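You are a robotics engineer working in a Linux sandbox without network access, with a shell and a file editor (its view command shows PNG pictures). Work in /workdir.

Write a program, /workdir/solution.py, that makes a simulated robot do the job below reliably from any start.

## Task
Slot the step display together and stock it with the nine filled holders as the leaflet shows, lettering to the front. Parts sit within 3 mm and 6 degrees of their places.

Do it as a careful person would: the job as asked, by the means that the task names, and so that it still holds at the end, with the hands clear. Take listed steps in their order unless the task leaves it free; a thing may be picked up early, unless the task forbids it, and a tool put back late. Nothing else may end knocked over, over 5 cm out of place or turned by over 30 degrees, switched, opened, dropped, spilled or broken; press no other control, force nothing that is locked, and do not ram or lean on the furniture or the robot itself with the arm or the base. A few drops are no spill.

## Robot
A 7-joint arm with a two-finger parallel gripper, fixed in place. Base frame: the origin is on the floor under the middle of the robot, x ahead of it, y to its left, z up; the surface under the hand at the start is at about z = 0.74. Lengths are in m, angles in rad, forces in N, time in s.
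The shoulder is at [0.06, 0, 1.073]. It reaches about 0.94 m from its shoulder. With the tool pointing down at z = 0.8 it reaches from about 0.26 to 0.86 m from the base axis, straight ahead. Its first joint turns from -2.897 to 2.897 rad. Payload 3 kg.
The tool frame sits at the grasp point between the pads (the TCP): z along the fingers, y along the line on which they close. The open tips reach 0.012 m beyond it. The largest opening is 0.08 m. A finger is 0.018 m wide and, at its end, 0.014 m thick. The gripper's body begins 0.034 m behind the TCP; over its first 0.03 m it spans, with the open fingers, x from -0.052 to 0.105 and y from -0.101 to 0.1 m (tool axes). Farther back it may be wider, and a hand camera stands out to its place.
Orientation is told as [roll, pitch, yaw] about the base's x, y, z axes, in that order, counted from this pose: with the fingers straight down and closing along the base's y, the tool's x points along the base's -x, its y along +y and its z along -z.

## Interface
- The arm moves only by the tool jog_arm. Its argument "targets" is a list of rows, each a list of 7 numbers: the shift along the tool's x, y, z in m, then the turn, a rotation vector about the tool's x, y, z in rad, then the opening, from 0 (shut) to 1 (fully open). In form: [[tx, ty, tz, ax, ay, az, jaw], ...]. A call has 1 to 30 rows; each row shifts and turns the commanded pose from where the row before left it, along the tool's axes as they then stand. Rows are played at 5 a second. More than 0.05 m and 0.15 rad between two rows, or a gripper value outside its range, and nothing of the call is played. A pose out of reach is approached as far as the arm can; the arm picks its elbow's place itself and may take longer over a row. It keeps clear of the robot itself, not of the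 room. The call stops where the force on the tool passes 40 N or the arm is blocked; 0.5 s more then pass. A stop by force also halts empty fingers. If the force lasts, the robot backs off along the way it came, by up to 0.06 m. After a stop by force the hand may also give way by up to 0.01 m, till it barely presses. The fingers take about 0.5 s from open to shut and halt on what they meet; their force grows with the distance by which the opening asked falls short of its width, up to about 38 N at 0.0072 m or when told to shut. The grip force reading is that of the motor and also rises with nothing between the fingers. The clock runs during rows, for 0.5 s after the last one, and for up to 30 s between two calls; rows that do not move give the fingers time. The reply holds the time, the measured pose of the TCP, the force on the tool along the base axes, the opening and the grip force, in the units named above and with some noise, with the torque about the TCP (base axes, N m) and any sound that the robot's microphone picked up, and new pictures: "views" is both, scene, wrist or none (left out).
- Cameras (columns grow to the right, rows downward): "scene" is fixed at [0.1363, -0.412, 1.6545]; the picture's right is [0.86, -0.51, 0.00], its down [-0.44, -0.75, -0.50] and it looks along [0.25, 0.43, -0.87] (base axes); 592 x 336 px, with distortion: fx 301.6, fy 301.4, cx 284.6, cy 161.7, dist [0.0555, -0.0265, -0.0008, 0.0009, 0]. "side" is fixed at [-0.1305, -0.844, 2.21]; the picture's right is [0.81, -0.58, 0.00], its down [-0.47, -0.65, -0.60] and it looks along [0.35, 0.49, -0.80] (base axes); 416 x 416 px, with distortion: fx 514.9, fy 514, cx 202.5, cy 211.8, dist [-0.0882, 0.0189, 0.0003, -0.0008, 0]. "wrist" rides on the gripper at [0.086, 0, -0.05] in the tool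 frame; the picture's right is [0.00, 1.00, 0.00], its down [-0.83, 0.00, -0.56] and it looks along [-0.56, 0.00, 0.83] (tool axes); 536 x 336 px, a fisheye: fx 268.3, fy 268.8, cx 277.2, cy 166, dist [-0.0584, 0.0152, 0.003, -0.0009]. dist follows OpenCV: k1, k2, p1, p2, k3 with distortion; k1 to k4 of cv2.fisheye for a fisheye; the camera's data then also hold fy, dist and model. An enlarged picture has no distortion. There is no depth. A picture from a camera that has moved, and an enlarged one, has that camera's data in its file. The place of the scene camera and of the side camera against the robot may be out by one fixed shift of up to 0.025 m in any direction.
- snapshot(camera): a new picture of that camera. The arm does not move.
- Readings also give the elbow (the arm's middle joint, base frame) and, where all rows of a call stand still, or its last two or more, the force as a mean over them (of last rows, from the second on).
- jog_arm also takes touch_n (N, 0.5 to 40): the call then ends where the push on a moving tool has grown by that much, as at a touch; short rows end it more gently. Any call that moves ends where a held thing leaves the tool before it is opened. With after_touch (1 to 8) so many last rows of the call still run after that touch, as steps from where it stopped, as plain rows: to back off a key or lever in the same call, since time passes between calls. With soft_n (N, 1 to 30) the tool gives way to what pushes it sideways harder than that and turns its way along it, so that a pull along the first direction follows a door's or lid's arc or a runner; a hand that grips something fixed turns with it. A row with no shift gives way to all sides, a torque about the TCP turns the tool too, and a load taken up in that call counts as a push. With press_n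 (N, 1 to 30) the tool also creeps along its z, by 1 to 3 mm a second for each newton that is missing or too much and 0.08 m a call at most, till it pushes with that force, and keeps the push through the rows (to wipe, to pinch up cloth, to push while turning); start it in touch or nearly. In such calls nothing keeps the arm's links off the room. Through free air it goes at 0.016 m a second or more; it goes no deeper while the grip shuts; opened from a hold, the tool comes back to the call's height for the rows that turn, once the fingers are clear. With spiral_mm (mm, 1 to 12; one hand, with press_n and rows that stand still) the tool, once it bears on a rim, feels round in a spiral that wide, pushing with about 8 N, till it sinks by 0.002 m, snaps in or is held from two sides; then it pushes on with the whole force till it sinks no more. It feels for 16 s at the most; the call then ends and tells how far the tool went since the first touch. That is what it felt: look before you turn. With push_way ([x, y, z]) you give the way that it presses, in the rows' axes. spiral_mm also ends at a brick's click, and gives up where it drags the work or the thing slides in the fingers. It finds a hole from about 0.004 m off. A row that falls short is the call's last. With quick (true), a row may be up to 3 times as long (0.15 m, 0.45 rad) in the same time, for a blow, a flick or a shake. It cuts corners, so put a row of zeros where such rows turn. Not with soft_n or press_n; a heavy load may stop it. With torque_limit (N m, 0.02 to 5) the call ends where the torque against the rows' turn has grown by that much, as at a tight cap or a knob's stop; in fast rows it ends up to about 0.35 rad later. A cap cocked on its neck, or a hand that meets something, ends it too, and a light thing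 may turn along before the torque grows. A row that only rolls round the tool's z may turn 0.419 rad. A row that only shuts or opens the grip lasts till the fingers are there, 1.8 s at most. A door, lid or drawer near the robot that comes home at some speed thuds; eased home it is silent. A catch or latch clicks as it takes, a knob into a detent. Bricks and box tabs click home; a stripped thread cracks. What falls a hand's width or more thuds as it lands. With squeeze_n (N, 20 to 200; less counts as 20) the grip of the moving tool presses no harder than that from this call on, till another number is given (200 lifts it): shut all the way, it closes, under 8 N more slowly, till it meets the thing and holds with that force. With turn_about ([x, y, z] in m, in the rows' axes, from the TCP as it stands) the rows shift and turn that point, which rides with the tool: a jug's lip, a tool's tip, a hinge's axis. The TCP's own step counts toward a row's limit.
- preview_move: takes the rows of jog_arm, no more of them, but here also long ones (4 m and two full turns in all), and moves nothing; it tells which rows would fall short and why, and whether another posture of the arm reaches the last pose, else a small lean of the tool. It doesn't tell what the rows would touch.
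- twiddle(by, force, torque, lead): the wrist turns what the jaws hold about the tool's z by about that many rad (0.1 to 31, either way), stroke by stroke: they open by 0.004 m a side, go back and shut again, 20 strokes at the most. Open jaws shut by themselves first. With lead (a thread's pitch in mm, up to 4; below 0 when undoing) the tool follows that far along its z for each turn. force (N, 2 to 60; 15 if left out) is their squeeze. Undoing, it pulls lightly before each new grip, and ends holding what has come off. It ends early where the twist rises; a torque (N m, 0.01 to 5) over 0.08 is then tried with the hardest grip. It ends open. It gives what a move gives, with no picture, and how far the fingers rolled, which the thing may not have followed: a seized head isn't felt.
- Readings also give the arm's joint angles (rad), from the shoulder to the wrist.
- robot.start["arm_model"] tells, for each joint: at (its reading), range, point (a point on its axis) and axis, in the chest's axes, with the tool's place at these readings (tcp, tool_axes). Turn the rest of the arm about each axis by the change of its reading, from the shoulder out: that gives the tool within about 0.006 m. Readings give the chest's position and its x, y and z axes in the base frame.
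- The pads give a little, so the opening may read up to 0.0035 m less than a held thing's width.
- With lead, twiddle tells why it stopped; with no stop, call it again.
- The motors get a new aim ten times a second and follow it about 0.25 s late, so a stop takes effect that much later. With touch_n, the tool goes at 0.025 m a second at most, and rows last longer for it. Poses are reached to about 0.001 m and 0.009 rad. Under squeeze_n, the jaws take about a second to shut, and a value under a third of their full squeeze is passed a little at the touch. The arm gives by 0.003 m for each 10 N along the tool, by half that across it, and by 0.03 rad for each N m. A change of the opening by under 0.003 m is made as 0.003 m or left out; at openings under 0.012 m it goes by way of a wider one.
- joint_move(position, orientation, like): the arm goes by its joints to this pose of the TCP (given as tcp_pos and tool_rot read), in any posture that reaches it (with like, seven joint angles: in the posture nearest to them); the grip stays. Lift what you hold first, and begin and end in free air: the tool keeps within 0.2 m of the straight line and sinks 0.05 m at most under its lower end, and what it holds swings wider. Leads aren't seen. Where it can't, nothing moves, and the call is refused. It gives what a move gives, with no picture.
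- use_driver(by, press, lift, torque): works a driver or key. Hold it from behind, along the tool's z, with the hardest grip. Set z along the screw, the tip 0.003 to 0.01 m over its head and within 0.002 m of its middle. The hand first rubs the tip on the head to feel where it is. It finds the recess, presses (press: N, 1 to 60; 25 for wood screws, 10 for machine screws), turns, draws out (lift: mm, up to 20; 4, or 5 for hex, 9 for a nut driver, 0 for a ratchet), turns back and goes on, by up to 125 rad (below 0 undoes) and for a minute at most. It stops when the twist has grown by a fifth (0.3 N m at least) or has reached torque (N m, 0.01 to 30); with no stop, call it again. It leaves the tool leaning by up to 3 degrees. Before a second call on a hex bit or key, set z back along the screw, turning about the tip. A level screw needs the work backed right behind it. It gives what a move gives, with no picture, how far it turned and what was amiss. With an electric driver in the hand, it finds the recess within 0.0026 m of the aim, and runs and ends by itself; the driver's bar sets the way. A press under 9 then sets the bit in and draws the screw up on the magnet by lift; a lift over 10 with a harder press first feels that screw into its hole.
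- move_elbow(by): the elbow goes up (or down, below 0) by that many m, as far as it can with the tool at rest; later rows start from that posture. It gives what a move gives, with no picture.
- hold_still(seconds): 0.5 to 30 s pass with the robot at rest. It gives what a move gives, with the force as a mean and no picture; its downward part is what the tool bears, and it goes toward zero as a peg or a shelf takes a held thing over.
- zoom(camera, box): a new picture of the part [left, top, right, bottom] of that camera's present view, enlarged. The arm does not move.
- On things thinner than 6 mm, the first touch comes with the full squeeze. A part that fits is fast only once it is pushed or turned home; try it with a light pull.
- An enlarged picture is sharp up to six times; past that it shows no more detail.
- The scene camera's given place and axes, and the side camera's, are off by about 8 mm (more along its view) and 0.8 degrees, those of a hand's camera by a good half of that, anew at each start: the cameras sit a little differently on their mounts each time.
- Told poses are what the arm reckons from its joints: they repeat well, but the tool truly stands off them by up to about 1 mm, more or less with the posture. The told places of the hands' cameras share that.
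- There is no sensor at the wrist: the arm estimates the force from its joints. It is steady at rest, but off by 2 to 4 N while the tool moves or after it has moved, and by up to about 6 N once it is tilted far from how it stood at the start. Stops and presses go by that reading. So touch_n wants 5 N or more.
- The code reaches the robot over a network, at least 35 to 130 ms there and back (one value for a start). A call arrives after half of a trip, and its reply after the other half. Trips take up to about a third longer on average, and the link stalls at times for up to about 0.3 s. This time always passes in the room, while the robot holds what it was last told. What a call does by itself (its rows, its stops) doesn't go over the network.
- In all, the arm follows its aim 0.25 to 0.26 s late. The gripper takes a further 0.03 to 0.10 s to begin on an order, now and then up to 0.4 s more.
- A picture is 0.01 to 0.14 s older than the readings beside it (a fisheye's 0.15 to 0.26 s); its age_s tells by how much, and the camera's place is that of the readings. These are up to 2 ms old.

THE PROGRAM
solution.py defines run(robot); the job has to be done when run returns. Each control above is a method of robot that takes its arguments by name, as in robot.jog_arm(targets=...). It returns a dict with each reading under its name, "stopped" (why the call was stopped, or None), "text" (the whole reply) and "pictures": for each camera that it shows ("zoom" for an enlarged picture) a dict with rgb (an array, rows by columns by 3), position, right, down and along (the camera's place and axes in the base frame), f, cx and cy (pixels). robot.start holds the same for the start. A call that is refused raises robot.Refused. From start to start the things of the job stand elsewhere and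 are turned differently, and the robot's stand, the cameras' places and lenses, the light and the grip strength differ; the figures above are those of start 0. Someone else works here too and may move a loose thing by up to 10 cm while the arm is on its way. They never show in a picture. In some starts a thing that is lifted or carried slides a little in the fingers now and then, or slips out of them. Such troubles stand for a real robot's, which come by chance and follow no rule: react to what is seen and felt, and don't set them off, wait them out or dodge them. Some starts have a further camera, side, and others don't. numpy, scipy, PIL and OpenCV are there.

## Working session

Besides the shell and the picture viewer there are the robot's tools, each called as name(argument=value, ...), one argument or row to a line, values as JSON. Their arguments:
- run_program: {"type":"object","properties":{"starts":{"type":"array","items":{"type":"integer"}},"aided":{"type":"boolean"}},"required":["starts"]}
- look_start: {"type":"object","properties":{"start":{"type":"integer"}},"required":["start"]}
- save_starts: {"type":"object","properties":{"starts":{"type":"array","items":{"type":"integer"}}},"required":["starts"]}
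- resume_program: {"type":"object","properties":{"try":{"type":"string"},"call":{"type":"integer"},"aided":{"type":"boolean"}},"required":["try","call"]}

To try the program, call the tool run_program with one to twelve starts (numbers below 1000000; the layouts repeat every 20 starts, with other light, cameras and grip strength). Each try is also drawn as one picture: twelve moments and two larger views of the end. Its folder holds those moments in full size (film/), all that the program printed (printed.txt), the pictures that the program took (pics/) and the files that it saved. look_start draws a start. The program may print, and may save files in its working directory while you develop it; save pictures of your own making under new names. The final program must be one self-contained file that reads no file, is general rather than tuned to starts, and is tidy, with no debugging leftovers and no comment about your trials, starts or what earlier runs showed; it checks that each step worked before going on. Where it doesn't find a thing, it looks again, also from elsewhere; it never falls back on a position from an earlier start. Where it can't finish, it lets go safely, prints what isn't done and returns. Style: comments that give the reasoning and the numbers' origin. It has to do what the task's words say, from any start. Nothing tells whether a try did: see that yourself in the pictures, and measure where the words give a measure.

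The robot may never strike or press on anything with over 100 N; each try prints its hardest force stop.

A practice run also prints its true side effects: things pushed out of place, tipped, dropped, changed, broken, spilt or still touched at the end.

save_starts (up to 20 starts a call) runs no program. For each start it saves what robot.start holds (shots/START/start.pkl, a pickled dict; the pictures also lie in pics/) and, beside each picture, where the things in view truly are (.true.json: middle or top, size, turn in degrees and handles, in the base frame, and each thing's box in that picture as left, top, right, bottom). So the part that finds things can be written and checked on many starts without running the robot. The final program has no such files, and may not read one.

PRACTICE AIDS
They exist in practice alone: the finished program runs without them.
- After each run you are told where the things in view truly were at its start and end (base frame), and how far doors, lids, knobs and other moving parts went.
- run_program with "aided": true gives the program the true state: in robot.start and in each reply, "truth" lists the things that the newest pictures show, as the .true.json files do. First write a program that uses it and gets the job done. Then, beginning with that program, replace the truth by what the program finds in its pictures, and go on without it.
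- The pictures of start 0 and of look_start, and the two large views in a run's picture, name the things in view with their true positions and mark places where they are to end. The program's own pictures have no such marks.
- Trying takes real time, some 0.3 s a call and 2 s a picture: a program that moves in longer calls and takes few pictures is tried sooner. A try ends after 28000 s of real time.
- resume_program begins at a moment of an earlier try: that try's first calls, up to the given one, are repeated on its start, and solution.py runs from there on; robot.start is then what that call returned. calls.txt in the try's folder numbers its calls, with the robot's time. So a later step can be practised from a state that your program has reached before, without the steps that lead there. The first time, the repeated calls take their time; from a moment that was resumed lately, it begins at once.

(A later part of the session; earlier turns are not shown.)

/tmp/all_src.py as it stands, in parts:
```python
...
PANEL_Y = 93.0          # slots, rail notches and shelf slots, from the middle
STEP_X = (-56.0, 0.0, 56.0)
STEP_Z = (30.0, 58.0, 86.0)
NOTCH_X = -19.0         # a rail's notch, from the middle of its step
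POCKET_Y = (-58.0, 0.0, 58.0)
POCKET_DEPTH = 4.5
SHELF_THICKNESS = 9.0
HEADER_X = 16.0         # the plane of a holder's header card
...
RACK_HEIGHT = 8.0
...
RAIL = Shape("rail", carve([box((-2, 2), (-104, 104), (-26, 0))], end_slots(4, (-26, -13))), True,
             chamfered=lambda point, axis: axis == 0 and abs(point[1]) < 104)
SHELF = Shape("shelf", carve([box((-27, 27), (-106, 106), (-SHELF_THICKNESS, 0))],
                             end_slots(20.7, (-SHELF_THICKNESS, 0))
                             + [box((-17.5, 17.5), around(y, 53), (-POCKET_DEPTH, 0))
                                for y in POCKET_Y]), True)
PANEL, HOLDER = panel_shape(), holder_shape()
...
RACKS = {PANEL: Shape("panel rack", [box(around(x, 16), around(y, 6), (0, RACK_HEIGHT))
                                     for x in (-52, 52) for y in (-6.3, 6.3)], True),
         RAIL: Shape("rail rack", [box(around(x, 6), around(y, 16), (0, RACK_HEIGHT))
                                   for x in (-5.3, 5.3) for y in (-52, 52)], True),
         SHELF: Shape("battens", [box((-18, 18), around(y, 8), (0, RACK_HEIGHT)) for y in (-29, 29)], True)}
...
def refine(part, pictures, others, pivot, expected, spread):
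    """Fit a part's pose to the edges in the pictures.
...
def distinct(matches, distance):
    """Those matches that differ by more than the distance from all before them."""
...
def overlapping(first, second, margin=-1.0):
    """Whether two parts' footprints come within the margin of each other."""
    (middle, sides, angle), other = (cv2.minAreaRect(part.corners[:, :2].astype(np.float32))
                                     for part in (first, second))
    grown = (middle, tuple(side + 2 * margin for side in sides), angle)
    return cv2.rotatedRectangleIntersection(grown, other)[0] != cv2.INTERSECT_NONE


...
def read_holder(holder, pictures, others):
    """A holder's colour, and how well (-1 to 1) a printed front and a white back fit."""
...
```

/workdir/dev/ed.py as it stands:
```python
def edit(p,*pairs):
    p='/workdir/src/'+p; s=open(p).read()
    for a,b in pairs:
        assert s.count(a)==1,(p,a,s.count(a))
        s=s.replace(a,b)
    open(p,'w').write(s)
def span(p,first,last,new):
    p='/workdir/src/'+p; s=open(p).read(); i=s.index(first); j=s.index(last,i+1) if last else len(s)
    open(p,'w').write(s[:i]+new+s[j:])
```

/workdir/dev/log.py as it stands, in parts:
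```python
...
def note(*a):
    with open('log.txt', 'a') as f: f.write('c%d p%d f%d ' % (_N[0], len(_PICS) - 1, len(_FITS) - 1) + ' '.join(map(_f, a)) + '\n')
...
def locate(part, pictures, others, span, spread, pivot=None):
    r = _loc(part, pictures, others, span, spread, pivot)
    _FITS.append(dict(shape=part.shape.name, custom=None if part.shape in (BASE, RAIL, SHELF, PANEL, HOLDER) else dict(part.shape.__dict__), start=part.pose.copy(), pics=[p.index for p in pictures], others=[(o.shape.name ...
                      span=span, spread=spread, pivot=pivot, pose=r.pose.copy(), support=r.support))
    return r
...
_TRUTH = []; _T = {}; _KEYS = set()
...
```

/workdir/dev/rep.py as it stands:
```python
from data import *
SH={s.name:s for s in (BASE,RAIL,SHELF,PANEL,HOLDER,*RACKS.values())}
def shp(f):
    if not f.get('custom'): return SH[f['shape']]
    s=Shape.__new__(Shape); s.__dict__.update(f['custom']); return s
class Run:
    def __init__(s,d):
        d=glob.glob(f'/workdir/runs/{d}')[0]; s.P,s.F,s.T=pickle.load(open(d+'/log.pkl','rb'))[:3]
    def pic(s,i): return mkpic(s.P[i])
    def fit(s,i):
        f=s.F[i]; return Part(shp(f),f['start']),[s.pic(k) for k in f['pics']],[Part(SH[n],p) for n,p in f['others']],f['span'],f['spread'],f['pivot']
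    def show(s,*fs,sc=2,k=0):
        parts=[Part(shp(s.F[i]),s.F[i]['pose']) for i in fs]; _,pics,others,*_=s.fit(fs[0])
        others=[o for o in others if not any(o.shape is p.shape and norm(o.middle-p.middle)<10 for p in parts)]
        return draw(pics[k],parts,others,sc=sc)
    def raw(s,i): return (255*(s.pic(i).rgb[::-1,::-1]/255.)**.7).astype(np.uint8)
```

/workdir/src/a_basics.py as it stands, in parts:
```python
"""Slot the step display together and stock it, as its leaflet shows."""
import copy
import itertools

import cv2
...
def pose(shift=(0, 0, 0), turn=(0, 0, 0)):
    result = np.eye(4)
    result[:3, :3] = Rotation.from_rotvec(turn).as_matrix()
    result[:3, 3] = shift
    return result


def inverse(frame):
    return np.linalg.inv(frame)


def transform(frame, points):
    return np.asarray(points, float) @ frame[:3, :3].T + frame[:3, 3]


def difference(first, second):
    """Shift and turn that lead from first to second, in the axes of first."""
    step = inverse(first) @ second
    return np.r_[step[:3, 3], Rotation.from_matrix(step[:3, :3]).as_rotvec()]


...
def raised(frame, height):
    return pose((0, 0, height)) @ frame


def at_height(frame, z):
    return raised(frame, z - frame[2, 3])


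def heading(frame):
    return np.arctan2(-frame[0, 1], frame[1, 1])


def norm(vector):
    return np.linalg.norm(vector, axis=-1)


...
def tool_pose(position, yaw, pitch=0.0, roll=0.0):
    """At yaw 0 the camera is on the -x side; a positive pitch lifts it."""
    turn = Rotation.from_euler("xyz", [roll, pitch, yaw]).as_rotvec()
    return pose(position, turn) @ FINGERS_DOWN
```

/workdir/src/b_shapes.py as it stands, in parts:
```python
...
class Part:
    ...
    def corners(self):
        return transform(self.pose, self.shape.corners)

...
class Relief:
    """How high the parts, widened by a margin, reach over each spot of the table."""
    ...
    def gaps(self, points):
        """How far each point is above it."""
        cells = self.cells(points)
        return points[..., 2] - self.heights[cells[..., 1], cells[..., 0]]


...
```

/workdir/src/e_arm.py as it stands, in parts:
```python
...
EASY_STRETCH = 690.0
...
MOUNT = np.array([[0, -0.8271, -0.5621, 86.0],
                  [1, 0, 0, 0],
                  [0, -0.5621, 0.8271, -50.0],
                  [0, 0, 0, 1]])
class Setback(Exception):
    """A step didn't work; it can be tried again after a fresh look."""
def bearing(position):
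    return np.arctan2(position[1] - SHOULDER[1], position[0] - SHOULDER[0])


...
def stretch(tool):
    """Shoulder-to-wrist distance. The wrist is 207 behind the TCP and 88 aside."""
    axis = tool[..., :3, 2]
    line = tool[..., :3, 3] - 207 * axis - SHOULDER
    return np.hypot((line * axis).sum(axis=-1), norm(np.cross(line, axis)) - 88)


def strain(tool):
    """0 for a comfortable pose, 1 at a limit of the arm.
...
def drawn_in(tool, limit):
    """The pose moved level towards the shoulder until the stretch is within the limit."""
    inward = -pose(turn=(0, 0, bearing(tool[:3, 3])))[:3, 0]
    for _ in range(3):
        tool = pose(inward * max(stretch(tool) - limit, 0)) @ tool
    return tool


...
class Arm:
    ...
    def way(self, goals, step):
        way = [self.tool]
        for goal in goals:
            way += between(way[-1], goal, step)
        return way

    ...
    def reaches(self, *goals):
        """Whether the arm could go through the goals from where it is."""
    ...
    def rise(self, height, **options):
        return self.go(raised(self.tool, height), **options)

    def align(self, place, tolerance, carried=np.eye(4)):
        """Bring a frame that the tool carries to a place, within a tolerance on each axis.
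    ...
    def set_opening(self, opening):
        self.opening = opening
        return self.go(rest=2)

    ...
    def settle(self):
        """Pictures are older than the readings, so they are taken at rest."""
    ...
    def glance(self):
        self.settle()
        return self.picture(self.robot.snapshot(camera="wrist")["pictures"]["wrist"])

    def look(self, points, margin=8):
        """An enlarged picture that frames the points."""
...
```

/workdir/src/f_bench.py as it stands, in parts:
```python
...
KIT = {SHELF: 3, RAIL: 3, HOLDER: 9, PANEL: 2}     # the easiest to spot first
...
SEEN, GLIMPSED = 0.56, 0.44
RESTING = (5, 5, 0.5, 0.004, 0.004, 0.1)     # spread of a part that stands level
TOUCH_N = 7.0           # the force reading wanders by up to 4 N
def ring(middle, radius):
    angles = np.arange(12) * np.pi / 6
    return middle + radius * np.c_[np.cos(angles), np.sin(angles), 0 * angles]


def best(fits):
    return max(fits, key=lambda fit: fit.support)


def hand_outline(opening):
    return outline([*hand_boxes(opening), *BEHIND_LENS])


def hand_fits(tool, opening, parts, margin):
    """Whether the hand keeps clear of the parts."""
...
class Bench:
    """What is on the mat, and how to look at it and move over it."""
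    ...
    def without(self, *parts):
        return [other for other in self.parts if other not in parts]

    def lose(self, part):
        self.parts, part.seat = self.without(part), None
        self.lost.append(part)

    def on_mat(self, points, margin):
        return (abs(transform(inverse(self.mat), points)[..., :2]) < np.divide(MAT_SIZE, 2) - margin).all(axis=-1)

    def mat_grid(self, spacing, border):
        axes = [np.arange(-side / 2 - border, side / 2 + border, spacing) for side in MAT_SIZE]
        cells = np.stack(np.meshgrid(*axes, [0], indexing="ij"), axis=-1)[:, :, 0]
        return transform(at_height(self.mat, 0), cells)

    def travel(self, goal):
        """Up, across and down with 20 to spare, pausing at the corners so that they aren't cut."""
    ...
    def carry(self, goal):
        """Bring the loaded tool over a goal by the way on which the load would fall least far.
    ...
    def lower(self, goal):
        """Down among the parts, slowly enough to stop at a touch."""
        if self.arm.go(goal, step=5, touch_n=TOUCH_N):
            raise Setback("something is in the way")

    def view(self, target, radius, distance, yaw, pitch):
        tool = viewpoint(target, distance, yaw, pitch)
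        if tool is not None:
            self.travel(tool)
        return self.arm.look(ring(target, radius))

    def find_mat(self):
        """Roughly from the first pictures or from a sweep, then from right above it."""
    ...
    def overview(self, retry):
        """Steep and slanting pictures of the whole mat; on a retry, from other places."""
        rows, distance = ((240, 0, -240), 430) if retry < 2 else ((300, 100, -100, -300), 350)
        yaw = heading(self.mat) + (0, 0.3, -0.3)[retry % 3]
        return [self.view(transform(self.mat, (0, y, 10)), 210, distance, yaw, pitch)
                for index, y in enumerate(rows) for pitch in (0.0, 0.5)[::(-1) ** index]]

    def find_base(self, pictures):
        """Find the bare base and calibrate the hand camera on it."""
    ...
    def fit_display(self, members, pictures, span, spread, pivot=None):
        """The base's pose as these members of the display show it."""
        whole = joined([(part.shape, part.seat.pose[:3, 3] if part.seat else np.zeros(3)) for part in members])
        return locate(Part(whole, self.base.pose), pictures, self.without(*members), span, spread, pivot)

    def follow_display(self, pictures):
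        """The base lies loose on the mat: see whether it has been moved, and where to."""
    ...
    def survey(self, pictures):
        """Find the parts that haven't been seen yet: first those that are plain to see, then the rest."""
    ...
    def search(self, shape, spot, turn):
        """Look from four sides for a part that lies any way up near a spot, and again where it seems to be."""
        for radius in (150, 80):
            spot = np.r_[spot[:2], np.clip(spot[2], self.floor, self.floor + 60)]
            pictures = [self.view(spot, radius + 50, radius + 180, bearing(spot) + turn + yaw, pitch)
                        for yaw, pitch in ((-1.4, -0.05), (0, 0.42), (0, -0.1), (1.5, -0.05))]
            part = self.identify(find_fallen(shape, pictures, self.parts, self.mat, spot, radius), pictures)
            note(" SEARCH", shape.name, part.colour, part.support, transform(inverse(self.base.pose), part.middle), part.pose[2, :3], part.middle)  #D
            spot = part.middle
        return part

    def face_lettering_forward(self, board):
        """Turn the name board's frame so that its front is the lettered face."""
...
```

```bash
cd /workdir && git -C . status >/dev/null 2>&1; rm src/g_job.py && cat > src/g_handling.py <<'EOF'
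# ---------------------------------------------------------------- handling

QUARTER = np.pi / 2
SPARE = 12.0            # the fingers open by this much more than they grip
STEEPEST = 1.3          # a tool that leans further brings the wrist down to the table


class Handling:
    """How a kind of part is gripped and put in.

    grasps are tool poses in its frame and width is what the fingers close
    on. It goes in by depth, aimed within the tolerance, and at each of the
    offsets in turn where it doesn't go.
    """

    def __init__(self, grasps, width, depth, tolerance, offsets):
        self.grasps, self.width = grasps, width
        self.depth, self.tolerance, self.offsets = depth, tolerance, offsets


ACROSS = [(0, y) for y in (0, 0, 0.3, -0.3, 0, 0.55, -0.55, 0.2, -0.2, 0.8, -0.8)]
AROUND = [(0, 0)] * 2 + [(size * x, size * y) for size in (0.7, 1.4)
                         for x, y in ((0, 1), (0, -1), (1, 0), (-1, 0))]
# A panel is taken by its tall step and a rail by its top edge, with the camera
# looking along them; a shelf by the ribs either side of its middle pocket; a
# holder by its header. Slots have 0.35 of play a side and pockets 1, and the
# tolerances keep a part's ends within that.
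HANDLING = {
    PANEL: Handling([tool_pose((56, 0, 72), 0, pitch) for pitch in (0.15, 0.3, 0.0, 0.45)], 6, 8,
                    (0.4, 0.13, 1.0, 0.005, 0.005, 0.0016), ACROSS),
    RAIL: Handling([tool_pose((0, -side * 25, -9), side * QUARTER, 0.25) for side in (1, -1)], 4, 26,
                   (0.3, 0.3, 1.0, 0.005, 0.006, 0.003), AROUND),
    SHELF: Handling([tool_pose((0, 0, 8), 0)], 63, 8.5,
                    (0.35, 0.15, 1.0, 0.005, 0.008, 0.003), ACROSS),
    HOLDER: Handling([tool_pose((HEADER_X, 0, 112.5), side * QUARTER) for side in (1, -1)], 1, POCKET_DEPTH,
                     (0.3, 0.3, 1.0, 0.008, 0.008, 0.007), AROUND),
}
# Where a fallen part can be gripped: a point, the axis to close along and the width there.
HOLDS = {
    PANEL: [((56, 0, 74), 0, 56)] + [((x, 0, z), 1, 6) for x, z in ((56, 76), (0, 48), (74, 30), (0, 2), (-74, 15))],
    RAIL: [((0, y, -13), axis, width) for y in (0, 30, -30, 75, -75) for axis, width in ((0, 4), (2, 26))],
    SHELF: [((0, y, -4.5), 0, 54) for y in (0, 45, -45, 90, -90)] + [((x, 29, -4.5), 2, 9) for x in (-17, 17)],
    HOLDER: [((0, 0, 55), 0, 33), ((HEADER_X, 0, 97), 0, 1), ((0, 0, 55), 1, 51)],
}
# The ways in which a part is put down: upright, or else so that it can be stood up next.
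ON_SIDE, ON_FACE = [(QUARTER, 0, 0), (-QUARTER, 0, 0)], [(0, QUARTER, 0), (0, -QUARTER, 0)]
LIES = {shape: [pose(turn=turn) for turn in [(0, 0, 0), *turns]] for shape, turns in
        ((PANEL, ON_SIDE), (RAIL, ON_FACE), (SHELF, ON_SIDE), (HOLDER, ON_SIDE + ON_FACE))}


def lean(tool):
    return np.arccos(np.clip(-tool[2, 2], -1, 1))


def backed_off(tool, height):
    """The pose raised by a height, within the plane of the pads."""
    across = tool[:3, 1]
    return pose(height * ((0, 0, 1) - across[2] * across) / max(1 - across[2] ** 2, 0.4)) @ tool


def underside(tool, width):
    """Points of the hand, shut on a width and opened. All but the fingers keep 6 in hand."""
    hand = np.vstack([hand_outline(width), hand_outline(width + SPARE)])
    return transform(tool, hand) - np.outer(hand[:, 2] <= -34, (0, 0, 6))


def rested(shape, lie, grip, width):
    """A held part's pose over the origin when let go in a lie, or None if the hand is in the way.

    The finger tips stand out under a toppled rail, which drops the last few mm.
    """
    frame = lie @ pose(-shape.middle)
    frame = raised(frame, -transform(frame, shape.corners)[:, 2].min())
    tool = frame @ inverse(grip)
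    if lean(tool) < STEEPEST and underside(tool, width)[:, 2].min() > (-7 if shape is RAIL else -0.5):
        return frame
    return None


def toppled(shape, grip):
    """The grip once a rail, held by its edges at its middle, has fallen on its face between the pads."""
    middle = transform(grip, shape.middle)
    if shape is not RAIL or abs(grip[1, 2]) < 0.9 or abs(middle[0]) > 6 or abs(grip[2, 1]) > 0.2:
        return grip
    palmward = -np.sign(grip[2, 0])
    return grip @ pose((28 * palmward, 0, -13), (0, palmward * QUARTER, 0))


class Handler(Bench):
    """Taking parts, seeing how they are held, and putting them down."""

    def __init__(self, robot):
        super().__init__(robot)
        self.width = 0.0        # of the held part, between the pads

    def grasps(self, part, place, obstacles=()):
        """The usual ways to take a part and bring it to a place, easiest first."""
        handling = HANDLING[part.shape]

        def effort(grasp):
            return max(strain(raised(frame @ grasp, lift)) for frame in (part.pose, place) for lift in (0, 60))

        return [grasp for grasp in sorted(handling.grasps, key=effort)
                if lean(tool := part.pose @ grasp) < 1 and abs(tool[2, 1]) < 0.6 and effort(grasp) < 1
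                and underside(tool, handling.width)[:, 2].min() > self.floor + 0.8
                and hand_fits(tool, handling.width + SPARE, [*self.without(part), *obstacles], 1.5)]

    def pick(self, part, grasp, width):
        arm, name = self.arm, part.shape.name
        arm.opening = width + SPARE
        clear = np.clip(part.corners[:, 2].max() - (part.pose @ grasp)[2, 3], -8, 30) + 20
        above = backed_off(part.pose @ grasp, clear + 10)
        self.travel(above)
        self.lower(above)
        picture = arm.look(part.corners)
        found = locate(part, [picture], self.parts, (6, 6, 0, 0, 0, 0.08), RESTING)
        note(" pick", found.support, difference(part.pose, found.pose) * U)  #D
        if found.support < SEEN or part.shape is HOLDER and read_holder(found, [picture], self.without(part))[0] != part.colour:
            self.lose(part)
            raise Setback(f"the {name} isn't where it was seen")
        part.pose = found.pose
        arm.align(backed_off(part.pose @ grasp, clear), (0.8, 0.5, 1, 0.01, 0.01, 0.007))
        arm.go(backed_off(arm.tool, (part.pose @ grasp - arm.tool)[2, 3]), step=4, touch_n=TOUCH_N)
        note(" down", difference(arm.tool, part.pose @ grasp) * U, arm.reply["force"])  #D
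        if (arm.tool - part.pose @ grasp)[2, 3] > 2:
            self.lose(part)
            raise Setback(f"the fingers don't get round the {name}")
        self.held, self.grip, self.width = part, inverse(arm.tool) @ part.pose, width
        arm.set_opening(0)
        note(" shut", arm.gap, arm.reply["finger_force"], arm.reply["force"])  #D
        if not self.holding():
            raise Setback(f"the fingers have missed the {name}")

    def holding(self):
        return self.held is not None and self.arm.gap > 0.4 * self.width

    def measure_grip(self, picture):
        """See where the held part is: it may have slid or swung between the pads. Tells whether it shows."""
        shape, tool, others = self.held.shape, picture.tool, self.without(self.held)
        doubt = 2.7 if shape is RAIL else 1.0       # a rail is seen edge-on

        def fit(start):
            part = refine(Part(shape, start), [picture], others, tool, start, (0.5, 0.5, 0.5, 0.005, 0.006, 0.004))
            # A slide needs better proof than none; a swing or a slide towards the palm still better.
            change = difference(tool, part.pose @ inverse(self.grip))
            part.support -= (doubt * min(0.015 * norm(change[[0, 2]]), 0.03) + min(2 * abs(change[4]), 0.04)
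                             + 0.006 * doubt ** 2 * max(-change[2] - 1, 0))
            return part

        found = unmoved = fit(tool @ self.grip)
        searches = [(0, (30, 0, 30, 0, 0, 0))]
        searches += [(swing, (12, 0, 12, 0, 0.08, 0)) for swing in sorted(np.linspace(-0.6, 0.6, 9), key=abs)]
        for swing, span in searches:
            if swing and found is unmoved and found.support > 0.65:
                break
            rough = locate(Part(shape, tool @ pose(turn=(0, swing, 0)) @ self.grip), [picture], others,
                           span, (20, 0.5, 20, 0.005, 0.005 + span[4], 0.004), tool)
            # Along the line of sight one edge is easily taken for the next.
            sight = rough.middle - picture.pose[:3, 3]
            found = best([found, *(fit(pose(shift * sight / norm(sight)) @ rough.pose) for shift in range(-6, 7, 2))])
        note("  grip", found.support, difference(tool, found.pose @ inverse(self.grip)) * U, self.arm.gap, "MOVED" * bool((abs(difference(tool, found.pose @ inverse(self.grip)) * U) > [2, 2, 2, 20, 20, 20]).any()))  #D
        if found.support < SEEN - 0.03 * doubt:
            return False
        self.held.pose, self.grip = found.pose, inverse(tool) @ found.pose
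        return True

    def load_picture(self, *points):
        if not self.holding():
            raise Setback(f"the {self.held.shape.name} has left the fingers")
        load = transform(self.arm.tool @ self.grip, self.held.shape.corners)
        return self.arm.look(np.vstack([load, *points]), margin=40 if points else 25)

    def look_at_load(self, *points):
        """A picture of the held part and the points; it updates the grip."""
        picture = self.load_picture(*points)
        if not self.measure_grip(picture):
            raise Setback(f"the {self.held.shape.name} isn't held as it should be")
        return picture

    def let_go(self):
        """The fingers first open just enough for the part to settle between them."""
        arm, width = self.arm, max(self.arm.gap, self.width)
        for spare in (3, SPARE):
            arm.set_opening(width + spare)
        part, self.held = self.held, None
        part.pose = arm.tool @ self.grip
        return part

    def withdraw(self):
        self.arm.go(backed_off(self.arm.tool, 45), step=15)

    def holds(self, part):
        """Ways to get the fingers round a part as it lies, the handiest first.

        Each is the grasp, the width, the grip once the fingers have shut,
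        and whether the part can be stood up from it. Fingers that can't
        lean with the part close level and so turn it level.
        """
        shape, relief, found = part.shape, Relief(self.without(part), self.floor, 2), []
        pitches = np.linspace(-1.2, 1.2, 17)
        for (rank, (point, axis, width)), side, pitch in itertools.product(enumerate(HOLDS[shape]), (1, -1), pitches):
            x, y, z = side * part.pose[:3, axis]
            frame, slope = pose(transform(part.pose, point), (0, 0, np.arctan2(-x, y))), np.arcsin(np.clip(z, -1, 1))
            for roll in [slope, 0][:(abs(slope) < 0.8) * (1 + (abs(slope) > 0.02))]:
                tool = frame @ pose(turn=(roll, 0, 0)) @ tool_pose((0, 0, 0), 0, pitch)
                lift = max(0.8 - relief.gaps(underside(tool, width)).min(), 0)
                tool = backed_off(tool, lift)
                # The pads' lowest corner has to get past the point.
                if lift > 12 * np.cos(pitch) + 9 * abs(np.sin(pitch)) - 0.5 or strain(raised(tool, 60)) > 0.9:
                    continue
                grip = inverse(tool) @ frame @ pose(turn=(roll - slope, 0, 0)) @ inverse(frame) @ part.pose
                last = toppled(shape, grip)
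                stands = rested(shape, LIES[shape][0], last, width) is not None
                effort = (max(lean(tool), lean(inverse(last)) * stands) + 3 * (not stands)
                          + 0.1 * rank + 2 * abs(roll - slope) + 0.02 * lift + 0.3 * strain(tool))
                found.append((effort, tool, width, grip, stands))
        for _, tool, width, grip, stands in sorted(found, key=lambda hold: hold[0]):
            if all(hand_fits(backed_off(tool, height), width + SPARE, [*self.without(part), part], 0.4)
                   for height in (0, 12, 30)):
                yield inverse(part.pose) @ tool, width, grip, stands

    def free_places(self, part, lie, grip, width, highest, obstacles):
        """Poses on the mat, nearest first, where a part would rest firmly in a lie, with room for the hand."""
        shape, others = part.shape, [*self.without(part), *obstacles]
        frame = rested(shape, lie, grip, width)
        if frame is None:
            return []
        exact, widened = Relief(others, self.floor), Relief(others, self.floor, 6)
        size = np.ptp(transform(frame, shape.corners), axis=0)
        quadrant = np.array(list(itertools.product(*(np.linspace(min(5, side / 4), side / 2, int(side / 8) + 2)
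                                                     for side in size[:2]), [0])))
        sole = quadrant * np.array([(1, 1, 0), (1, -1, 0), (-1, 1, 0), (-1, -1, 0)])[:, None]
        # Something flat may bridge battens; something tall needs level ground.
        needed = 0.01 if size[2] < size[:2].min() else 1.0
        places = []
        for yaw in heading(self.mat) + np.arange(12) * np.pi / 6:
            turn, spots = pose(turn=(0, 0, yaw)), self.mat_grid(9, 0).reshape(-1, 3)
            feet = spots[:, None, None] + transform(turn, sole)
            spots[:, 2] = -widened.gaps(feet).min(axis=(1, 2))
            borne = (exact.gaps(feet) + spots[:, 2, None, None] < 0.6).mean(axis=2).min(axis=1)
            spots = spots[(borne >= needed) & self.on_mat(feet, 8).all(axis=(1, 2)) & (spots[:, 2] < highest)]
            hand = underside(turn @ frame @ inverse(grip), width)
            hand[:, 2] = np.maximum(hand[:, 2], 0.5)
            places += [pose(spot) @ turn @ frame for spot in spots[widened.gaps(spots[:, None] + hand).min(axis=1) > 0]]

        def effort(place):
            inner = self.on_mat(transform(place, shape.corners), 40).all()
            return norm(transform(place, shape.corners) - part.corners).mean() + 3 * place[2, 3] - 60 * inner

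        return sorted(places, key=effort)

    def resting_place(self, part, grip, width, highest, obstacles, via=()):
        """Where to put a part down so that it can be taken on from there, or None."""
        shape, parts = part.shape, self.parts
        for lie in LIES[shape]:
            places = (Part(shape, place) for place in self.free_places(part, lie, grip, width, highest, obstacles)
                      if strain(raised(place @ inverse(grip), 30)) < 0.3)
            for there in itertools.islice(distinct(places, 45), 25):
                self.parts = self.without(part)
                usable = (self.grasps(there, there.pose, obstacles) if there.tilt < 0.1 else
                          any(stands for *_, stands in itertools.islice(self.holds(there), 1)))
                self.parts = parts
                tool = there.pose @ inverse(grip)
                if usable and self.arm.reaches(*via, raised(tool, 80), tool):
                    return there.pose
        return None

    def topple(self):
        """Let a rail that is held by its edges fall on its face between the pads.

        The hand rolls until the rail stands on the lower pad and leans to
        the palm by 0.27, well past the 0.15 at which it tips.
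        """
        arm, relief = self.arm, Relief(self.without(self.held), self.floor, 15)
        roll = np.sign(self.grip[1, 2]) * (QUARTER + 0.27)
        tools = [tool_pose(spot, bearing(spot) + yaw, 0, roll)
                 for spot in transform(self.mat, [(0, y, 0) for y in range(-240, 241, 60)]) for yaw in (0, 0.4, -0.4)]
        tools = [raised(tool, 10 - relief.gaps(underside(tool, self.width)).min()) for tool in tools]
        tools.sort(key=lambda tool: tool[2, 3] - relief.gaps(ring(tool[:3, 3] * (1, 1, 0), 60)).min())
        for tool in tools:
            if stretch(tool) < EASY_STRETCH and arm.reaches(tool):
                self.carry(tool)
                arm.settle()
                arm.set_opening(self.width + 4)
                self.grip, self.width = toppled(RAIL, self.grip), HANDLING[RAIL].width
                arm.glance()  #D
                arm.set_opening(0)
                note(" toppled", arm.gap, arm.tool[2, 3] - self.floor)  #D
                return

    def set_down(self, place):
        """Put the held part down. One that doesn't show in the fingers goes down by touch alone."""
        arm = self.arm
        self.carry(place @ inverse(self.grip))
        seen = self.measure_grip(self.load_picture())
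        goal = place @ inverse(self.grip)
        ground = transform(place, self.held.shape.corners)[:, 2].min()
        depth = min(1.2 if seen else 15, underside(goal, self.width)[:, 2].min() - ground - 0.3)
        if not arm.go(raised(goal, 8 - min(depth, 0)), step=5, touch_n=TOUCH_N):
            if seen:
                arm.align(raised(goal, 8 - min(depth, 0)), (2, 2, 2, 0.015, 0.015, 0.015))
            arm.rise((goal - arm.tool)[2, 3] - depth, step=2, touch_n=TOUCH_N)
        note(" set down", seen, difference(goal, arm.tool) * U, arm.reply["force"])  #D
        self.let_go().pose = place
        self.withdraw()

    def rescue(self, part, highest, obstacles):
        """Move a part to free ground and, if its grip allows, stand it up. Tells whether a way was found."""
        arm = self.arm
        for grasp, width, grip, stands in itertools.islice(self.holds(part), 12):
            via = [backed_off(part.pose @ grasp, height) for height in (80, 0, 80)]
            last = toppled(part.shape, grip)
            if not arm.reaches(*via):
                continue
            place = self.resting_place(part, last, width if last is grip else HANDLING[RAIL].width, highest, obstacles, via)
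            if place is None:
                continue
            note("== RESCUE", part.shape.name, width, stands, lean(via[1]), lean(place @ inverse(last)), grasp[:3, 3], transform(inverse(self.base.pose) @ place, part.shape.middle), place[2, :3])  #D
            self.pick(part, grasp, width)
            self.grip = self.grip @ grasp @ grip
            arm.rise(14, step=7)
            if last is not grip:
                self.topple()
            if self.width == width and last is not grip:
                raise Setback("there is no room to turn the rail over")
            self.set_down(place)
            return True
        return False


EOF
cat > src/h_job.py <<'EOF'
# --------------------------------------------------------------------- job


class Seat:
    """A place in the display, in the base's frame, and what belongs there."""

    def __init__(self, name, shape, colour, position):
        self.name, self.shape, self.colour, self.pose = name, shape, colour, pose(position)

    def takes(self, part):
        return part.shape is self.shape and part.colour == self.colour


def leaflet_steps():
    """The leaflet's steps after the first, which is the base as it lies."""
    tiers = list(zip(("front", "middle", "back"), STEP_X, STEP_Z))
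    panels = [Seat(f"{side} side panel", PANEL, "plain", (0, y, 0))
              for side, y in (("right", -PANEL_Y), ("left", PANEL_Y))]
    # Rails go in from the front, so that the palm never hangs over a higher one.
    rails = [Seat(f"{tier} rail", RAIL, colour, (x + NOTCH_X, 0, z))
             for (tier, x, z), colour in zip(tiers, ("green", "plain", "plain"))]
    # Shelves go on from the back, which leaves the panels in the camera's view.
    shelves = [Seat(f"{tier} shelf", SHELF, "plain", (x, 0, z + SHELF_THICKNESS)) for tier, x, z in tiers[::-1]]
    rows = [[Seat(f"{colour} holder ({tier} {side})", HOLDER, colour, (x, y, z + SHELF_THICKNESS - POCKET_DEPTH))
             for side, y in zip(("right", "centre", "left"), POCKET_Y)]
            for (tier, x, z), colour in zip(tiers[::-1], ("yellow", "blue", "pink"))]
    return [panels, rails, shelves, *rows]


class Job(Handler):
    def __init__(self, robot):
        super().__init__(robot)
        self.steps = leaflet_steps()

    def free_seats(self):
        """For each of the leaflet's unfinished steps, the seats still to fill."""
        filled = [part.seat for part in self.seated]
        return [seats for step in self.steps if (seats := [seat for seat in step if seat not in filled])]

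    def to_come(self):
        """The parts that the display still lacks, as they will stand."""
        return [Part(seat.shape, self.base.pose @ seat.pose) for seats in self.free_seats() for seat in seats]

    def measure_seat(self, seat, picture):
        """The seat's pose, from the parts that it is cut into.

        Seat and held part are measured in one picture, so that the errors of
        the arm and of the camera's mount cancel.
        """
        if seat.shape is HOLDER:
            members = [part for part in self.seated if part.shape is SHELF and part.seat.pose[0, 3] == seat.pose[0, 3]]
        else:
            members = [part for part in self.seated if part.shape is PANEL and seat.shape is not PANEL]
            members += [self.base] * (seat.shape is not SHELF)
        found = self.fit_display(members, [picture], (3, 3, 0, 0, 0, 0), (1, 1, 0.3, 0.002, 0.002, 0.003),
                                 self.base.pose @ seat.pose)
        note("  seat", found.support, difference(self.base.pose @ seat.pose, found.pose @ seat.pose) * U)  #D
        if found.support < GLIMPSED:
            raise Setback(f"the place of the {seat.name} isn't seen clearly")
        return found.pose @ seat.pose

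    def sink(self, place, offset):
        """One try at lowering the held part into a place. Tells whether it got there.

        The margins grow with the depth: a rail's height in the fingers is the least sure.
        """
        arm, handling = self.arm, HANDLING[self.held.shape]
        depth = handling.depth
        arm.align(place @ pose((*offset, depth + 2.5)), handling.tolerance, self.grip)
        arm.rise((place - arm.tool @ self.grip)[2, 3] - max(0.7, 0.14 * depth - 0.5), step=1.5, touch_n=TOUCH_N)
        note(" sink", offset, difference(place, arm.tool @ self.grip) * U, arm.reply["force"])  #D
        if (arm.tool @ self.grip - place)[2, 3] < max(2.5, 0.27 * depth):
            # Caught at one end, a part would have given way in the fingers.
            self.look_at_load(place[:3, 3])
            proud = transform(inverse(place), self.held.corners) - self.held.shape.corners
            note("  proud", proud[:, 2].min(), proud[:, 2].max())  #D
            if proud[:, 2].max() < min(0.45 * depth + 0.5, 8):
                return True
        arm.rise((place - arm.tool @ self.grip)[2, 3] + depth + 6, step=6)
        return False

    def insert(self, seat):
        handling, nominal = HANDLING[seat.shape], self.grip
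        # A panel would hide its own slot, so it is held beside it for the
        # picture. A shelf keeps off the next step, which is 1 behind it.
        hover = pose((-8 * (seat.shape is SHELF), -0.15 * seat.pose[1, 3] * (seat.shape is PANEL), handling.depth + 10))
        # A holder comes in low, from the front and from its free side.
        beside = [np.sign(seat.pose[1, 3] - part.seat.pose[1, 3]) for part in self.seated
                  if seat.takes(part) and abs(seat.pose[1, 3] - part.seat.pose[1, 3]) < 60]
        entry = pose((-8, 12 * sum(beside), 0)) @ hover if seat.shape is HOLDER else hover
        self.carry(self.base.pose @ seat.pose @ entry @ inverse(self.grip))
        before = self.base.pose @ inverse(self.grip)
        if not self.follow_display([self.look_at_load(self.base.corners)]):
            raise Setback("the display isn't where it was")
        place = self.base.pose @ seat.pose
        if norm(difference(nominal, self.grip)[3:]) > 0.25:
            raise Setback(f"the {seat.shape.name} has swung in the fingers")
        if abs(difference(before, self.base.pose @ inverse(self.grip))).max() > 2:
            self.carry(place @ entry @ inverse(self.grip))
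        for offset in handling.offsets:
            self.lower(place @ hover @ inverse(self.grip))
            place = self.measure_seat(seat, self.look_at_load(transform(place, seat.shape.corners)))
            if self.sink(place, offset):
                break
        else:
            raise Setback(f"the {seat.name} doesn't go in")
        part = self.let_go()
        part.pose, part.seat = self.base.pose @ seat.pose, seat
        self.withdraw()
        if not self.sits(part, [self.arm.look(part.corners)], place):
            self.lose(part)
            raise Setback(f"the {seat.name} doesn't seem to sit in its place")

    def sits(self, part, pictures, place):
        """Whether a part shows in its place, and no pose well beside that fits clearly better."""
        others = self.without(part)
        home = refine(Part(part.shape, place), pictures, others, place, place, (0.7, 0.7, 0.4, 0.004, 0.004, 0.01))
        found = locate(home, pictures, others, (4, 4, 8, 0, 0, 0), (3, 3, 3, 0.05, 0.05, 0.05))
        astray = norm(found.corners - home.corners).max() > 6 and found.support > home.support + 0.1
        note(" placed", part.shape.name, home.support, found.support, difference(place, home.pose) * U, norm(found.corners - home.corners).max())  #D
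        return home.support > GLIMPSED and not astray

    def inspect(self):
        """Check from two sides that the parts which nothing holds down still sit in their places."""
        target = transform(self.base.pose, (0, 0, 90))
        pictures = [self.view(target, 140, 270, heading(self.base.pose) + yaw, 0.1) for yaw in (0.9, -0.9)]
        self.follow_display(pictures)
        kinds = [step[0].shape for step in self.steps if any(part.seat in step for part in self.seated)]
        for part in self.seated:
            if part.shape is kinds[-1] and not self.sits(part, pictures, part.pose):
                self.lose(part)

    def find_lost(self, retry):
        """Look for each lost part where it was last seen, and then all round that."""
        while self.lost:
            last = self.lost[0]
            for spot in [last.middle, *ring(last.middle, 190)[retry % 2::2]]:
                part = self.search(last.shape, spot, 0.35 * (retry % 3 - 1))
                if part.support > SEEN:
                    break
            else:
                self.lost.append(self.lost.pop(0))
                raise Setback(f"a {last.shape.name} is nowhere to be seen")
            self.lost.pop(0)
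            for seat in itertools.chain(*self.free_seats()):
                place = self.base.pose @ seat.pose
                if seat.takes(part) and norm(part.corners - transform(place, seat.shape.corners)).max() < 2.5:
                    part.pose, part.seat = place, seat
            self.parts.append(part)

    def take_stock(self, retry):
        if self.mat is None:
            self.find_mat()
        pictures = self.overview(max(retry - 1, 0))
        if self.base is None or not (self.follow_display(pictures) or self.loose or self.seated):
            self.find_base(pictures)
        known = self.loose
        self.find_lost(retry)
        # What has fallen may have pushed other parts, or knocked them over.
        for part in known:
            found = locate(part, pictures, self.parts, (6, 6, 0, 0, 0, 0.06), RESTING)
            note("  still", part.shape.name, found.support, norm(found.corners - part.corners).max())  #D
            if found.support < 0.5:
                self.lose(part)
            else:
                part.pose = found.pose
        if self.seated:
            self.inspect()
        self.find_lost(retry)
        self.survey(pictures)

    def astray(self, part):
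        """Whether a loose part lies tipped, or on another, or where the stocked display would shut it in."""
        if part.tilt > 0.05 or any(overlapping(part, other) and other.middle[2] < part.middle[2]
                                   for other in [self.base, *self.loose]):
            return True
        stocking = self.free_seats()[0][0].shape is HOLDER
        return stocking and not self.grasps(part, part.pose, self.to_come())

    def room_for(self, part):
        """How high a part may be put down and what it must keep clear of: the next to go in may lie anywhere."""
        if part.shape is not HOLDER and self.free_seats()[0][0].takes(part):
            return self.floor + 20, []
        return self.floor + RACK_HEIGHT + 1, self.to_come()

    def advance(self, seats):
        """Put one part into one of the seats, or first clear up a part that lies astray."""
        shape = seats[0].shape
        # The nearest go first and so make room; but the right slot is the
        # easier to reach, so it gets the panel that is harder to.
        wanted = sorted(filter(seats[0].takes, self.loose),
                        key=lambda part: norm(part.middle - self.base.middle), reverse=shape is PANEL)
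        for parts in (sorted(filter(self.astray, self.loose), key=lambda part: -part.middle[2]), wanted):
            for part in filter(seats[0].takes, parts):
                place = self.base.pose @ seats[0].pose
                if part.colour == "green" and self.grasps(part, part.pose):
                    self.face_lettering_forward(part)
                for grasp in self.grasps(part, place):
                    if part.tilt > 0.05 and not self.arm.reaches(*(backed_off(part.pose @ grasp, by) for by in (80, 0))):
                        continue
                    # A row of holders fills towards the camera, which so sees the free pocket.
                    seat = seats[-1 if shape is HOLDER and (grasp @ MOUNT)[1, 3] < 0 else 0]
                    note("==", seat.name, self.arm.reply["time_s"])  #D
                    self.pick(part, grasp, HANDLING[shape].width)
                    self.look_at_load()
                    self.arm.rise(RACK_HEIGHT + 12, step=8)
                    return self.insert(seat)
            if any(self.rescue(part, *self.room_for(part)) for part in parts):
                return None
        raise Setback(f"no part for the {seats[0].name} is in sight and in reach")

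    def build(self):
        while steps := self.free_seats():
            count = len(self.seated)
            # Each part that lies astray may take two moves to clear up.
            for _ in range(8):
                self.advance(steps[0])
                if len(self.seated) > count:
                    break
            else:
                raise Setback(f"the {steps[0][0].name} can't be brought upright")
        self.inspect()
        if self.lost:
            raise Setback("a holder has left its place")

    def free_hand(self):
        """After a setback: put down what is still held, note where a part has fallen, and draw back."""
        arm = self.arm
        arm.settle()
        if self.holding():
            seen = self.measure_grip(self.load_picture())
            place = self.resting_place(self.held, self.grip, self.width, *self.room_for(self.held)) if seen else None
            if place is None:
                self.abandon()
            else:
                self.set_down(place)
        elif self.held:
            part, self.held = self.held, None
            part.pose = arm.tool @ self.grip
            self.lose(part)
        arm.go(backed_off(arm.tool, 30), drawn_in(at_height(arm.tool, max(arm.tool[2, 3] + 30, self.floor + 170)), EASY_STRETCH), step=20)

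    def abandon(self):
        """Lower the held part where it is until it bears on something, and let go."""
        arm = self.arm
        arm.rise(2 - Relief(self.without(self.held), self.floor).gaps(underside(arm.tool, self.width)).min(),
                 step=4, touch_n=TOUCH_N)
        self.lose(self.let_go())
        self.withdraw()

    def work(self):
        """Go on until it is done, or until six tries in a row have brought no further part home."""
        retry, most = 0, 0
        while retry < 8:
            try:
                if retry:
                    self.free_hand()
                if retry < 6:
                    self.take_stock(retry)
                    self.build()
                return
            except (Setback, self.robot.Refused) as reason:
                print("Setback:", reason)
                note("!! SETBACK", reason)  #D
                retry, most = (1, len(self.seated)) if len(self.seated) > most else (retry + 1, most)


def run(robot):
    job = Job(robot)
    job.work()
    undone = [seat.name for seats in job.free_seats() for seat in seats]
    print("Not done: " + ", ".join(undone) if undone else "Done.")
EOF
python3 - <<'EOF'
import sys; sys.path.insert(0,'dev')
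from ed import *
edit('a_basics.py',("import copy\n","import copy\nimport functools\n"))
edit('f_bench.py',("def hand_outline(opening):","@functools.lru_cache\ndef hand_outline(opening):"),
("""            spot = part.middle
        return part""","""            if part.support < GLIMPSED:
                break
            spot = part.middle
        return part"""))
EOF
cat > dev/exp3.py <<'EOF'
# forced drops: the fingers open at a random point of a carry
_PLAN = dict(panel=1, rail=2, shelf=0, holder=0); _STOP = 5
exec(open('/workdir/dev/plan.py').read()) if False else None
_carry = Bench.carry; _RNG = []; _DONE = {}
def _drop_carry(self, goal):
    import sys
    if not _RNG: _RNG.append(np.random.default_rng(int(self.robot.start['pictures']['wrist']['rgb'].sum()) + _SEED))
    rng = _RNG[0]; kind = self.held.shape.name.split()[-1]
    left = KIT[self.held.shape] - sum(p.shape is self.held.shape for p in self.seated)
    todo = _PLAN[kind] - len(_DONE.setdefault(kind, set()))
    if sys._getframe(1).f_code.co_name != 'insert' or len(self.seated) in _DONE[kind] or rng.random() >= todo / left:
        return _carry(self, goal)
    _DONE[kind].add(len(self.seated)); arm = self.arm
    def go(*way, **k):
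        del arm.go
        n = max(int(rng.random() * len(way)), 1); way = arm.way(way[:n + 2], 20); rows = arm.rows(way)
        for r in rows[-2:]: r[-1] = (arm.gap + 4) / 80
        for i in range(len(rows) % 30 - 30, len(rows), 30):
            if i + 30 > 0: arm.reply = self.robot.jog_arm(targets=rows[max(i, 0):i + 30])
        arm.settled = False; note('== DROP', kind, n, transform(inverse(self.base.pose) @ arm.tool @ self.grip, self.held.shape.middle))
        arm.set_opening(0)
        raise Setback('forced')
    arm.go = go
    _carry(self, goal)
Bench.carry = _drop_carry
_search = Bench.search
def _search2(self, shape, spot, turn):
    part = _search(self, shape, spot, turn)
    if _TRUTH:
        names = {SHELF: ('shelf',), PANEL: ('panel',), RAIL: ('rail', 'board'), HOLDER: ('holder',)}[shape]
        ts = [t for t in _TRUTH[-1][1] if any(n in t['name'] for n in names) and not any(p.shape is shape and norm(p.middle - 1000 * np.array(t['centre'])) < 6 for p in self.parts)]
        note(' TRUE', [(t['name'][:14], 1000 * np.array(t['centre']) - part.middle, t['tilt']) for t in ts])
    return part
Bench.search = _search2
_fs = Job.free_seats
class _Enough(Exception): pass
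_adv = Job.advance
def _advance(self, seats):
    if len(self.seated) >= _STOP: raise _Enough()
    return _adv(self, seats)
Job.advance = _advance
def _run(robot):
    global print
    import builtins; print = lambda *a: None; job = Job(robot)
    try: job.work()
    except _Enough: pass
    finally: print = builtins.print
    print('seated', len(job.seated)); note('END seated', len(job.seated))
EOF
sed -i '/plan.py/d' dev/exp3.py
echo '_SEED = 0; _PLAN = dict(panel=1, rail=2, shelf=0, holder=0); _STOP = 5' > dev/plan.py
dev/mk.sh dev/log.py dev/exp3.py dev/plan.py && python3 dev/fake.py
```

```text
undefined set()
unused set()
```

```bash
cd /workdir && cat > dev/mock.py <<'EOF'
from rep import *
import time
class MArm:
    opening=gap=20; settled=True
    def __init__(s): s.tool=tool_pose((400,0,1000),0); s.log=[]
    def reaches(s,*g): return True
    def go(s,*g,**k): s.log.append(g); s.tool=g[-1] if g else s.tool
def mock(R,i):
    j=Job.__new__(Job); j.arm=MArm(); j.steps=leaflet_steps(); j.lost=[]; j.held=None; j.parts=[]
    seats={s.name:s for st in j.steps for s in st}
    for n,p,c,s in R.P[i]['parts']:
        q=Part(SH[n],p); q.colour=c; q.seat=seats.get(s); j.parts.append(q)
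    j.base=j.parts[0]; j.mat=R.P[i]['mat']; return j
EOF
cat > /tmp/t1.py <<'EOF'
from mock import *
R=Run('017_start2001'); print(R.P[20].keys())
EOF
dev/py /tmp/t1.py; ls runs | tail -14
```

```text
dict_keys(['rgb', 'told', 'focal', 'middle', 'model', 'dist', 'error', 'tool', 'gap', 'index', 'parts', 'mat'])
017_start11920
017_start2001
017_start3102
017_start4204
017_start5309
017_start6412
017_start7514
017_start8615
017_start9718
018_start1205
018_start4204
018_start5309
018_start7514
018_start9718
```

```bash
cd /workdir && cat > /tmp/t1.py <<'EOF'
from mock import *
R=Run('017_start2001')
ns=[sum(s is not None for *_,s in p['parts']) for p in R.P]
def world(n):
    j=mock(R,ns.index(n) if n else 15)
    j0=mock(R,15)
    j.parts+=[Part(RACKS[p.shape],at_height(p.pose,j.floor)) for p in j0.loose if p.shape in RACKS]
    return j
j=world(0); print([(p.shape.name,transform(inverse(j.base.pose),p.middle).round().tolist()) for p in j.loose])
def case(n,shape,lie,xy,yaw):
    j=world(n); part=[p for p in j.loose if p.shape is shape and j.free_seats()[0][0].takes(p)][0]
    part.pose=j.base.pose@pose((*xy,0),(0,0,yaw))@pose(turn=lie)@pose(-shape.middle)
    part.pose=raised(part.pose,-Relief(j.without(part),j.floor).gaps(transform(part.pose,shape.outline)).min())
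    def pick(p,g,w): j.held,j.grip,j.width=p,inverse(g),w; j.arm.tool=p.pose@g
    j.pick=pick; j.arm.rise=lambda *a,**k:None; j.arm.settle=j.arm.glance=lambda:None; j.arm.set_opening=lambda o:None
    def sd(place): j.carry(place@inverse(j.grip)); print('grip middle',transform(j.grip,shape.middle),j.grip[:3,2])
    j.set_down=sd
    t=time.time(); print(shape.name,j.astray(part),j.rescue(part,*j.room_for(part)),round(time.time()-t,1))
Q=QUARTER
for yaw in (0,1.5,3,4.5): case(0,PANEL,(Q,0,0),(0,0),yaw)
case(1,PANEL,(Q-0.1,0,0),(-100,200),1)
case(2,RAIL,(0,Q,0),(-130,0),0.1)
case(3,RAIL,(0,-Q+0.3,0),(-110,0),0.1)
for l in ((Q,0,0),(0,Q,0),(0,-Q,0)):
  for yaw in (0,2): case(8,HOLDER,l,(-170,-20),yaw)
case(5,SHELF,(np.pi,0,0),(-160,0),0)
case(5,SHELF,(0,Q,0),(-112,0),0)
EOF
dev/py /tmp/t1.py
```

```text
[('shelf', [-195.0, 267.0, 1.0]), ('shelf', [-115.0, 268.0, 1.0]), ('shelf', [-35.0, 268.0, 1.0]), ('rail', [-130.0, -0.0, 1.0]), ('rail', [-166.0, -0.0, 1.0]), ('rail', [-202.0, 0.0, 1.0]), ('holder', [-157.0, -170.0, 47.0]), ('holder', [-67.0, -180.0, 47.0]), ('holder', [-68.0, -262.0, 47.0]), ('holder', [-148.0, -259.0, 47.0]), ('holder', [-176.0, -319.0, 46.0]), ('holder', [33.0, -262.0, 47.0]), ('holder', [-66.0, -344.0, 46.0]), ('holder', [25.0, -179.0, 47.0]), ('holder', [34.0, -344.0, 46.0]), ('side panel', [33.0, 261.0, 39.0]), ('side panel', [78.0, 262.0, 40.0])]
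== RESCUE side panel 56 False 0.3 0.3 [56.   11.92 74.  ] [-17.63   2.97   3.  ] [0. 1. 0.]
  carry 3 50.92
grip middle [ 32.9 -56.    2.3] [-0.96 -0.    0.3 ]
side panel True True 7.1
== RESCUE side panel 56 False 0.3 0.3 [56.   11.92 74.  ] [-17.84  56.97   3.  ] [0. 1. 0.]
  carry 14 50.92
grip middle [ 32.9 -56.    2.3] [-0.96 -0.    0.3 ]
side panel True True 14.2
== RESCUE side panel 56 True 0.75 0.82 [56.   14.37 74.  ] [ -8.53 -24.    51.25] [0. 0. 1.]
  carry 15 119.81
grip middle [ 12.71 -56.    31.47] [-0.73 -0.   -0.68]
side panel True True 6.8
== RESCUE side panel 56 False 0.3 0.3 [56.   11.92 74.  ] [ 0.33 12.04  3.  ] [0. 1. 0.]
  carry 3 83.21
grip middle [ 32.9 -56.    2.3] [-0.96  0.    0.3 ]
side panel True True 7.3
side panel True False 0.2
== RESCUE rail 26 False 0.0 0.0 [-10.65  30.   -13.  ] [-63.28 173.8    7.93] [-1.  0.  0.]
  carry 29 62.61
grip middle [-30.    -0.    10.65] [0. 1. 0.]
rail True True 11.1
rail True False 0.1
== RESCUE holder 1 True 0.3 1.27 [16.   9.6 97. ] [-143.56  -15.51   46.  ] [0. 0. 1.]
  carry 20 127.14
grip middle [ 34.42 -16.    20.69] [-0.96 -0.   -0.3 ]
holder True True 9.4
== RESCUE holder 1 True 0.3 1.27 [16.    6.93 97.  ] [-143.56  -15.51   46.  ] [0. 0. 1.]
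  carry 15 126.27
grip middle [ 35.21 -16.    18.15] [-0.96 -0.   -0.3 ]
holder True True 7.3
== RESCUE holder 51 False 0.0 0.0 [ 0.  0. 55.] [-144.18  146.49    4.5 ] [-1.  0.  0.]
  carry 18 48.75
grip middle [-3. -0. -0.] [-1. -0. -0.]
holder True True 8.6
== RESCUE holder 51 True 0.9 0.67 [-8.8  0.  55. ] [-179.6    -6.65   46.  ] [0. 0. 1.]
  carry 23 84.54
grip middle [-8.76 -0.    3.12] [-0.62  0.   -0.78]
holder True True 11.6
== RESCUE holder 51 False 0.0 0.0 [ 0. -0. 55.] [-144.15  137.49    4.5 ] [1. 0. 0.]
  carry 18 48.69
grip middle [ 3. -0. -0.] [ 1.  0. -0.]
holder True True 8.3
== RESCUE holder 51 True 0.3 1.27 [ 7.37  0.   55.  ] [-152.6    -6.54   46.  ] [0. 0. 1.]
  carry 18 83.91
grip middle [ 5.04 -0.    6.15] [ 0.96 -0.   -0.3 ]
holder True True 8.5
shelf True False 19.7
shelf True False 38.6
```

```bash
cd /workdir && python3 - <<'EOF'
import sys; sys.path.insert(0,'dev')
from ed import *
edit('g_handling.py',
("SPARE = 12.0            # the fingers open by this much more than they grip\n",
 "# The fingers open by this much more than they grip; by less where room is tight.\nSPARE, TIGHT = 12.0, 5.0\n"),
("def underside(tool, width):","def underside(tool, width, spare=SPARE):"),
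("hand_outline(width), hand_outline(width + SPARE)","hand_outline(width), hand_outline(width + spare)"),
("def pick(self, part, grasp, width):","def pick(self, part, grasp, width, spare=SPARE):"),
("arm.opening = width + SPARE","arm.opening = width + spare"),
("relief.gaps(underside(tool, width)).min(), 0)","relief.gaps(underside(tool, width, TIGHT)).min(), 0)"),
("width + SPARE, [*self.without(part), part], 0.4)","width + TIGHT, [*self.without(part), part], 0.4)"),
("            self.pick(part, grasp, width)\n","            self.pick(part, grasp, width, TIGHT)\n"),
("""    PANEL: [((56, 0, 74), 0, 56)] + [((x, 0, z), 1, 6) for x, z in ((56, 76), (0, 48), (74, 30), (0, 2), (-74, 15))],""",
"""    PANEL: [((56, 0, 74), 0, 56), ((56, 0, 84), 0, 56), ((20, 0, 25), 2, 66), ((-56, 0, 15.2), 2, 46.5),
            *(((x, 0, z), 1, 6) for x, z in ((56, 76), (0, 48), (74, 30), (0, 2), (-74, 15)))],"""))
EOF
cat > solution.py <<'EOF'
def run(robot):
    for t in ([[0,0,0.05,0,0,0,1]], [[-0.9,0,0,0,0,0,1],[0.9,0,0,0,0,0,1]], [[0,0,0.1,0,1.9,0,1]],[[0,0,0.1,0,-1.9,0,1]], [[0,0,0.1,1.84,0,0,1]]):
        try:
            r=robot.preview_move(targets=t); print({k:v for k,v in r.items() if k!='pictures'})
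        except robot.Refused as e: print('refused',e)
    raise SystemExit
EOF
```

```text
(no output)
```

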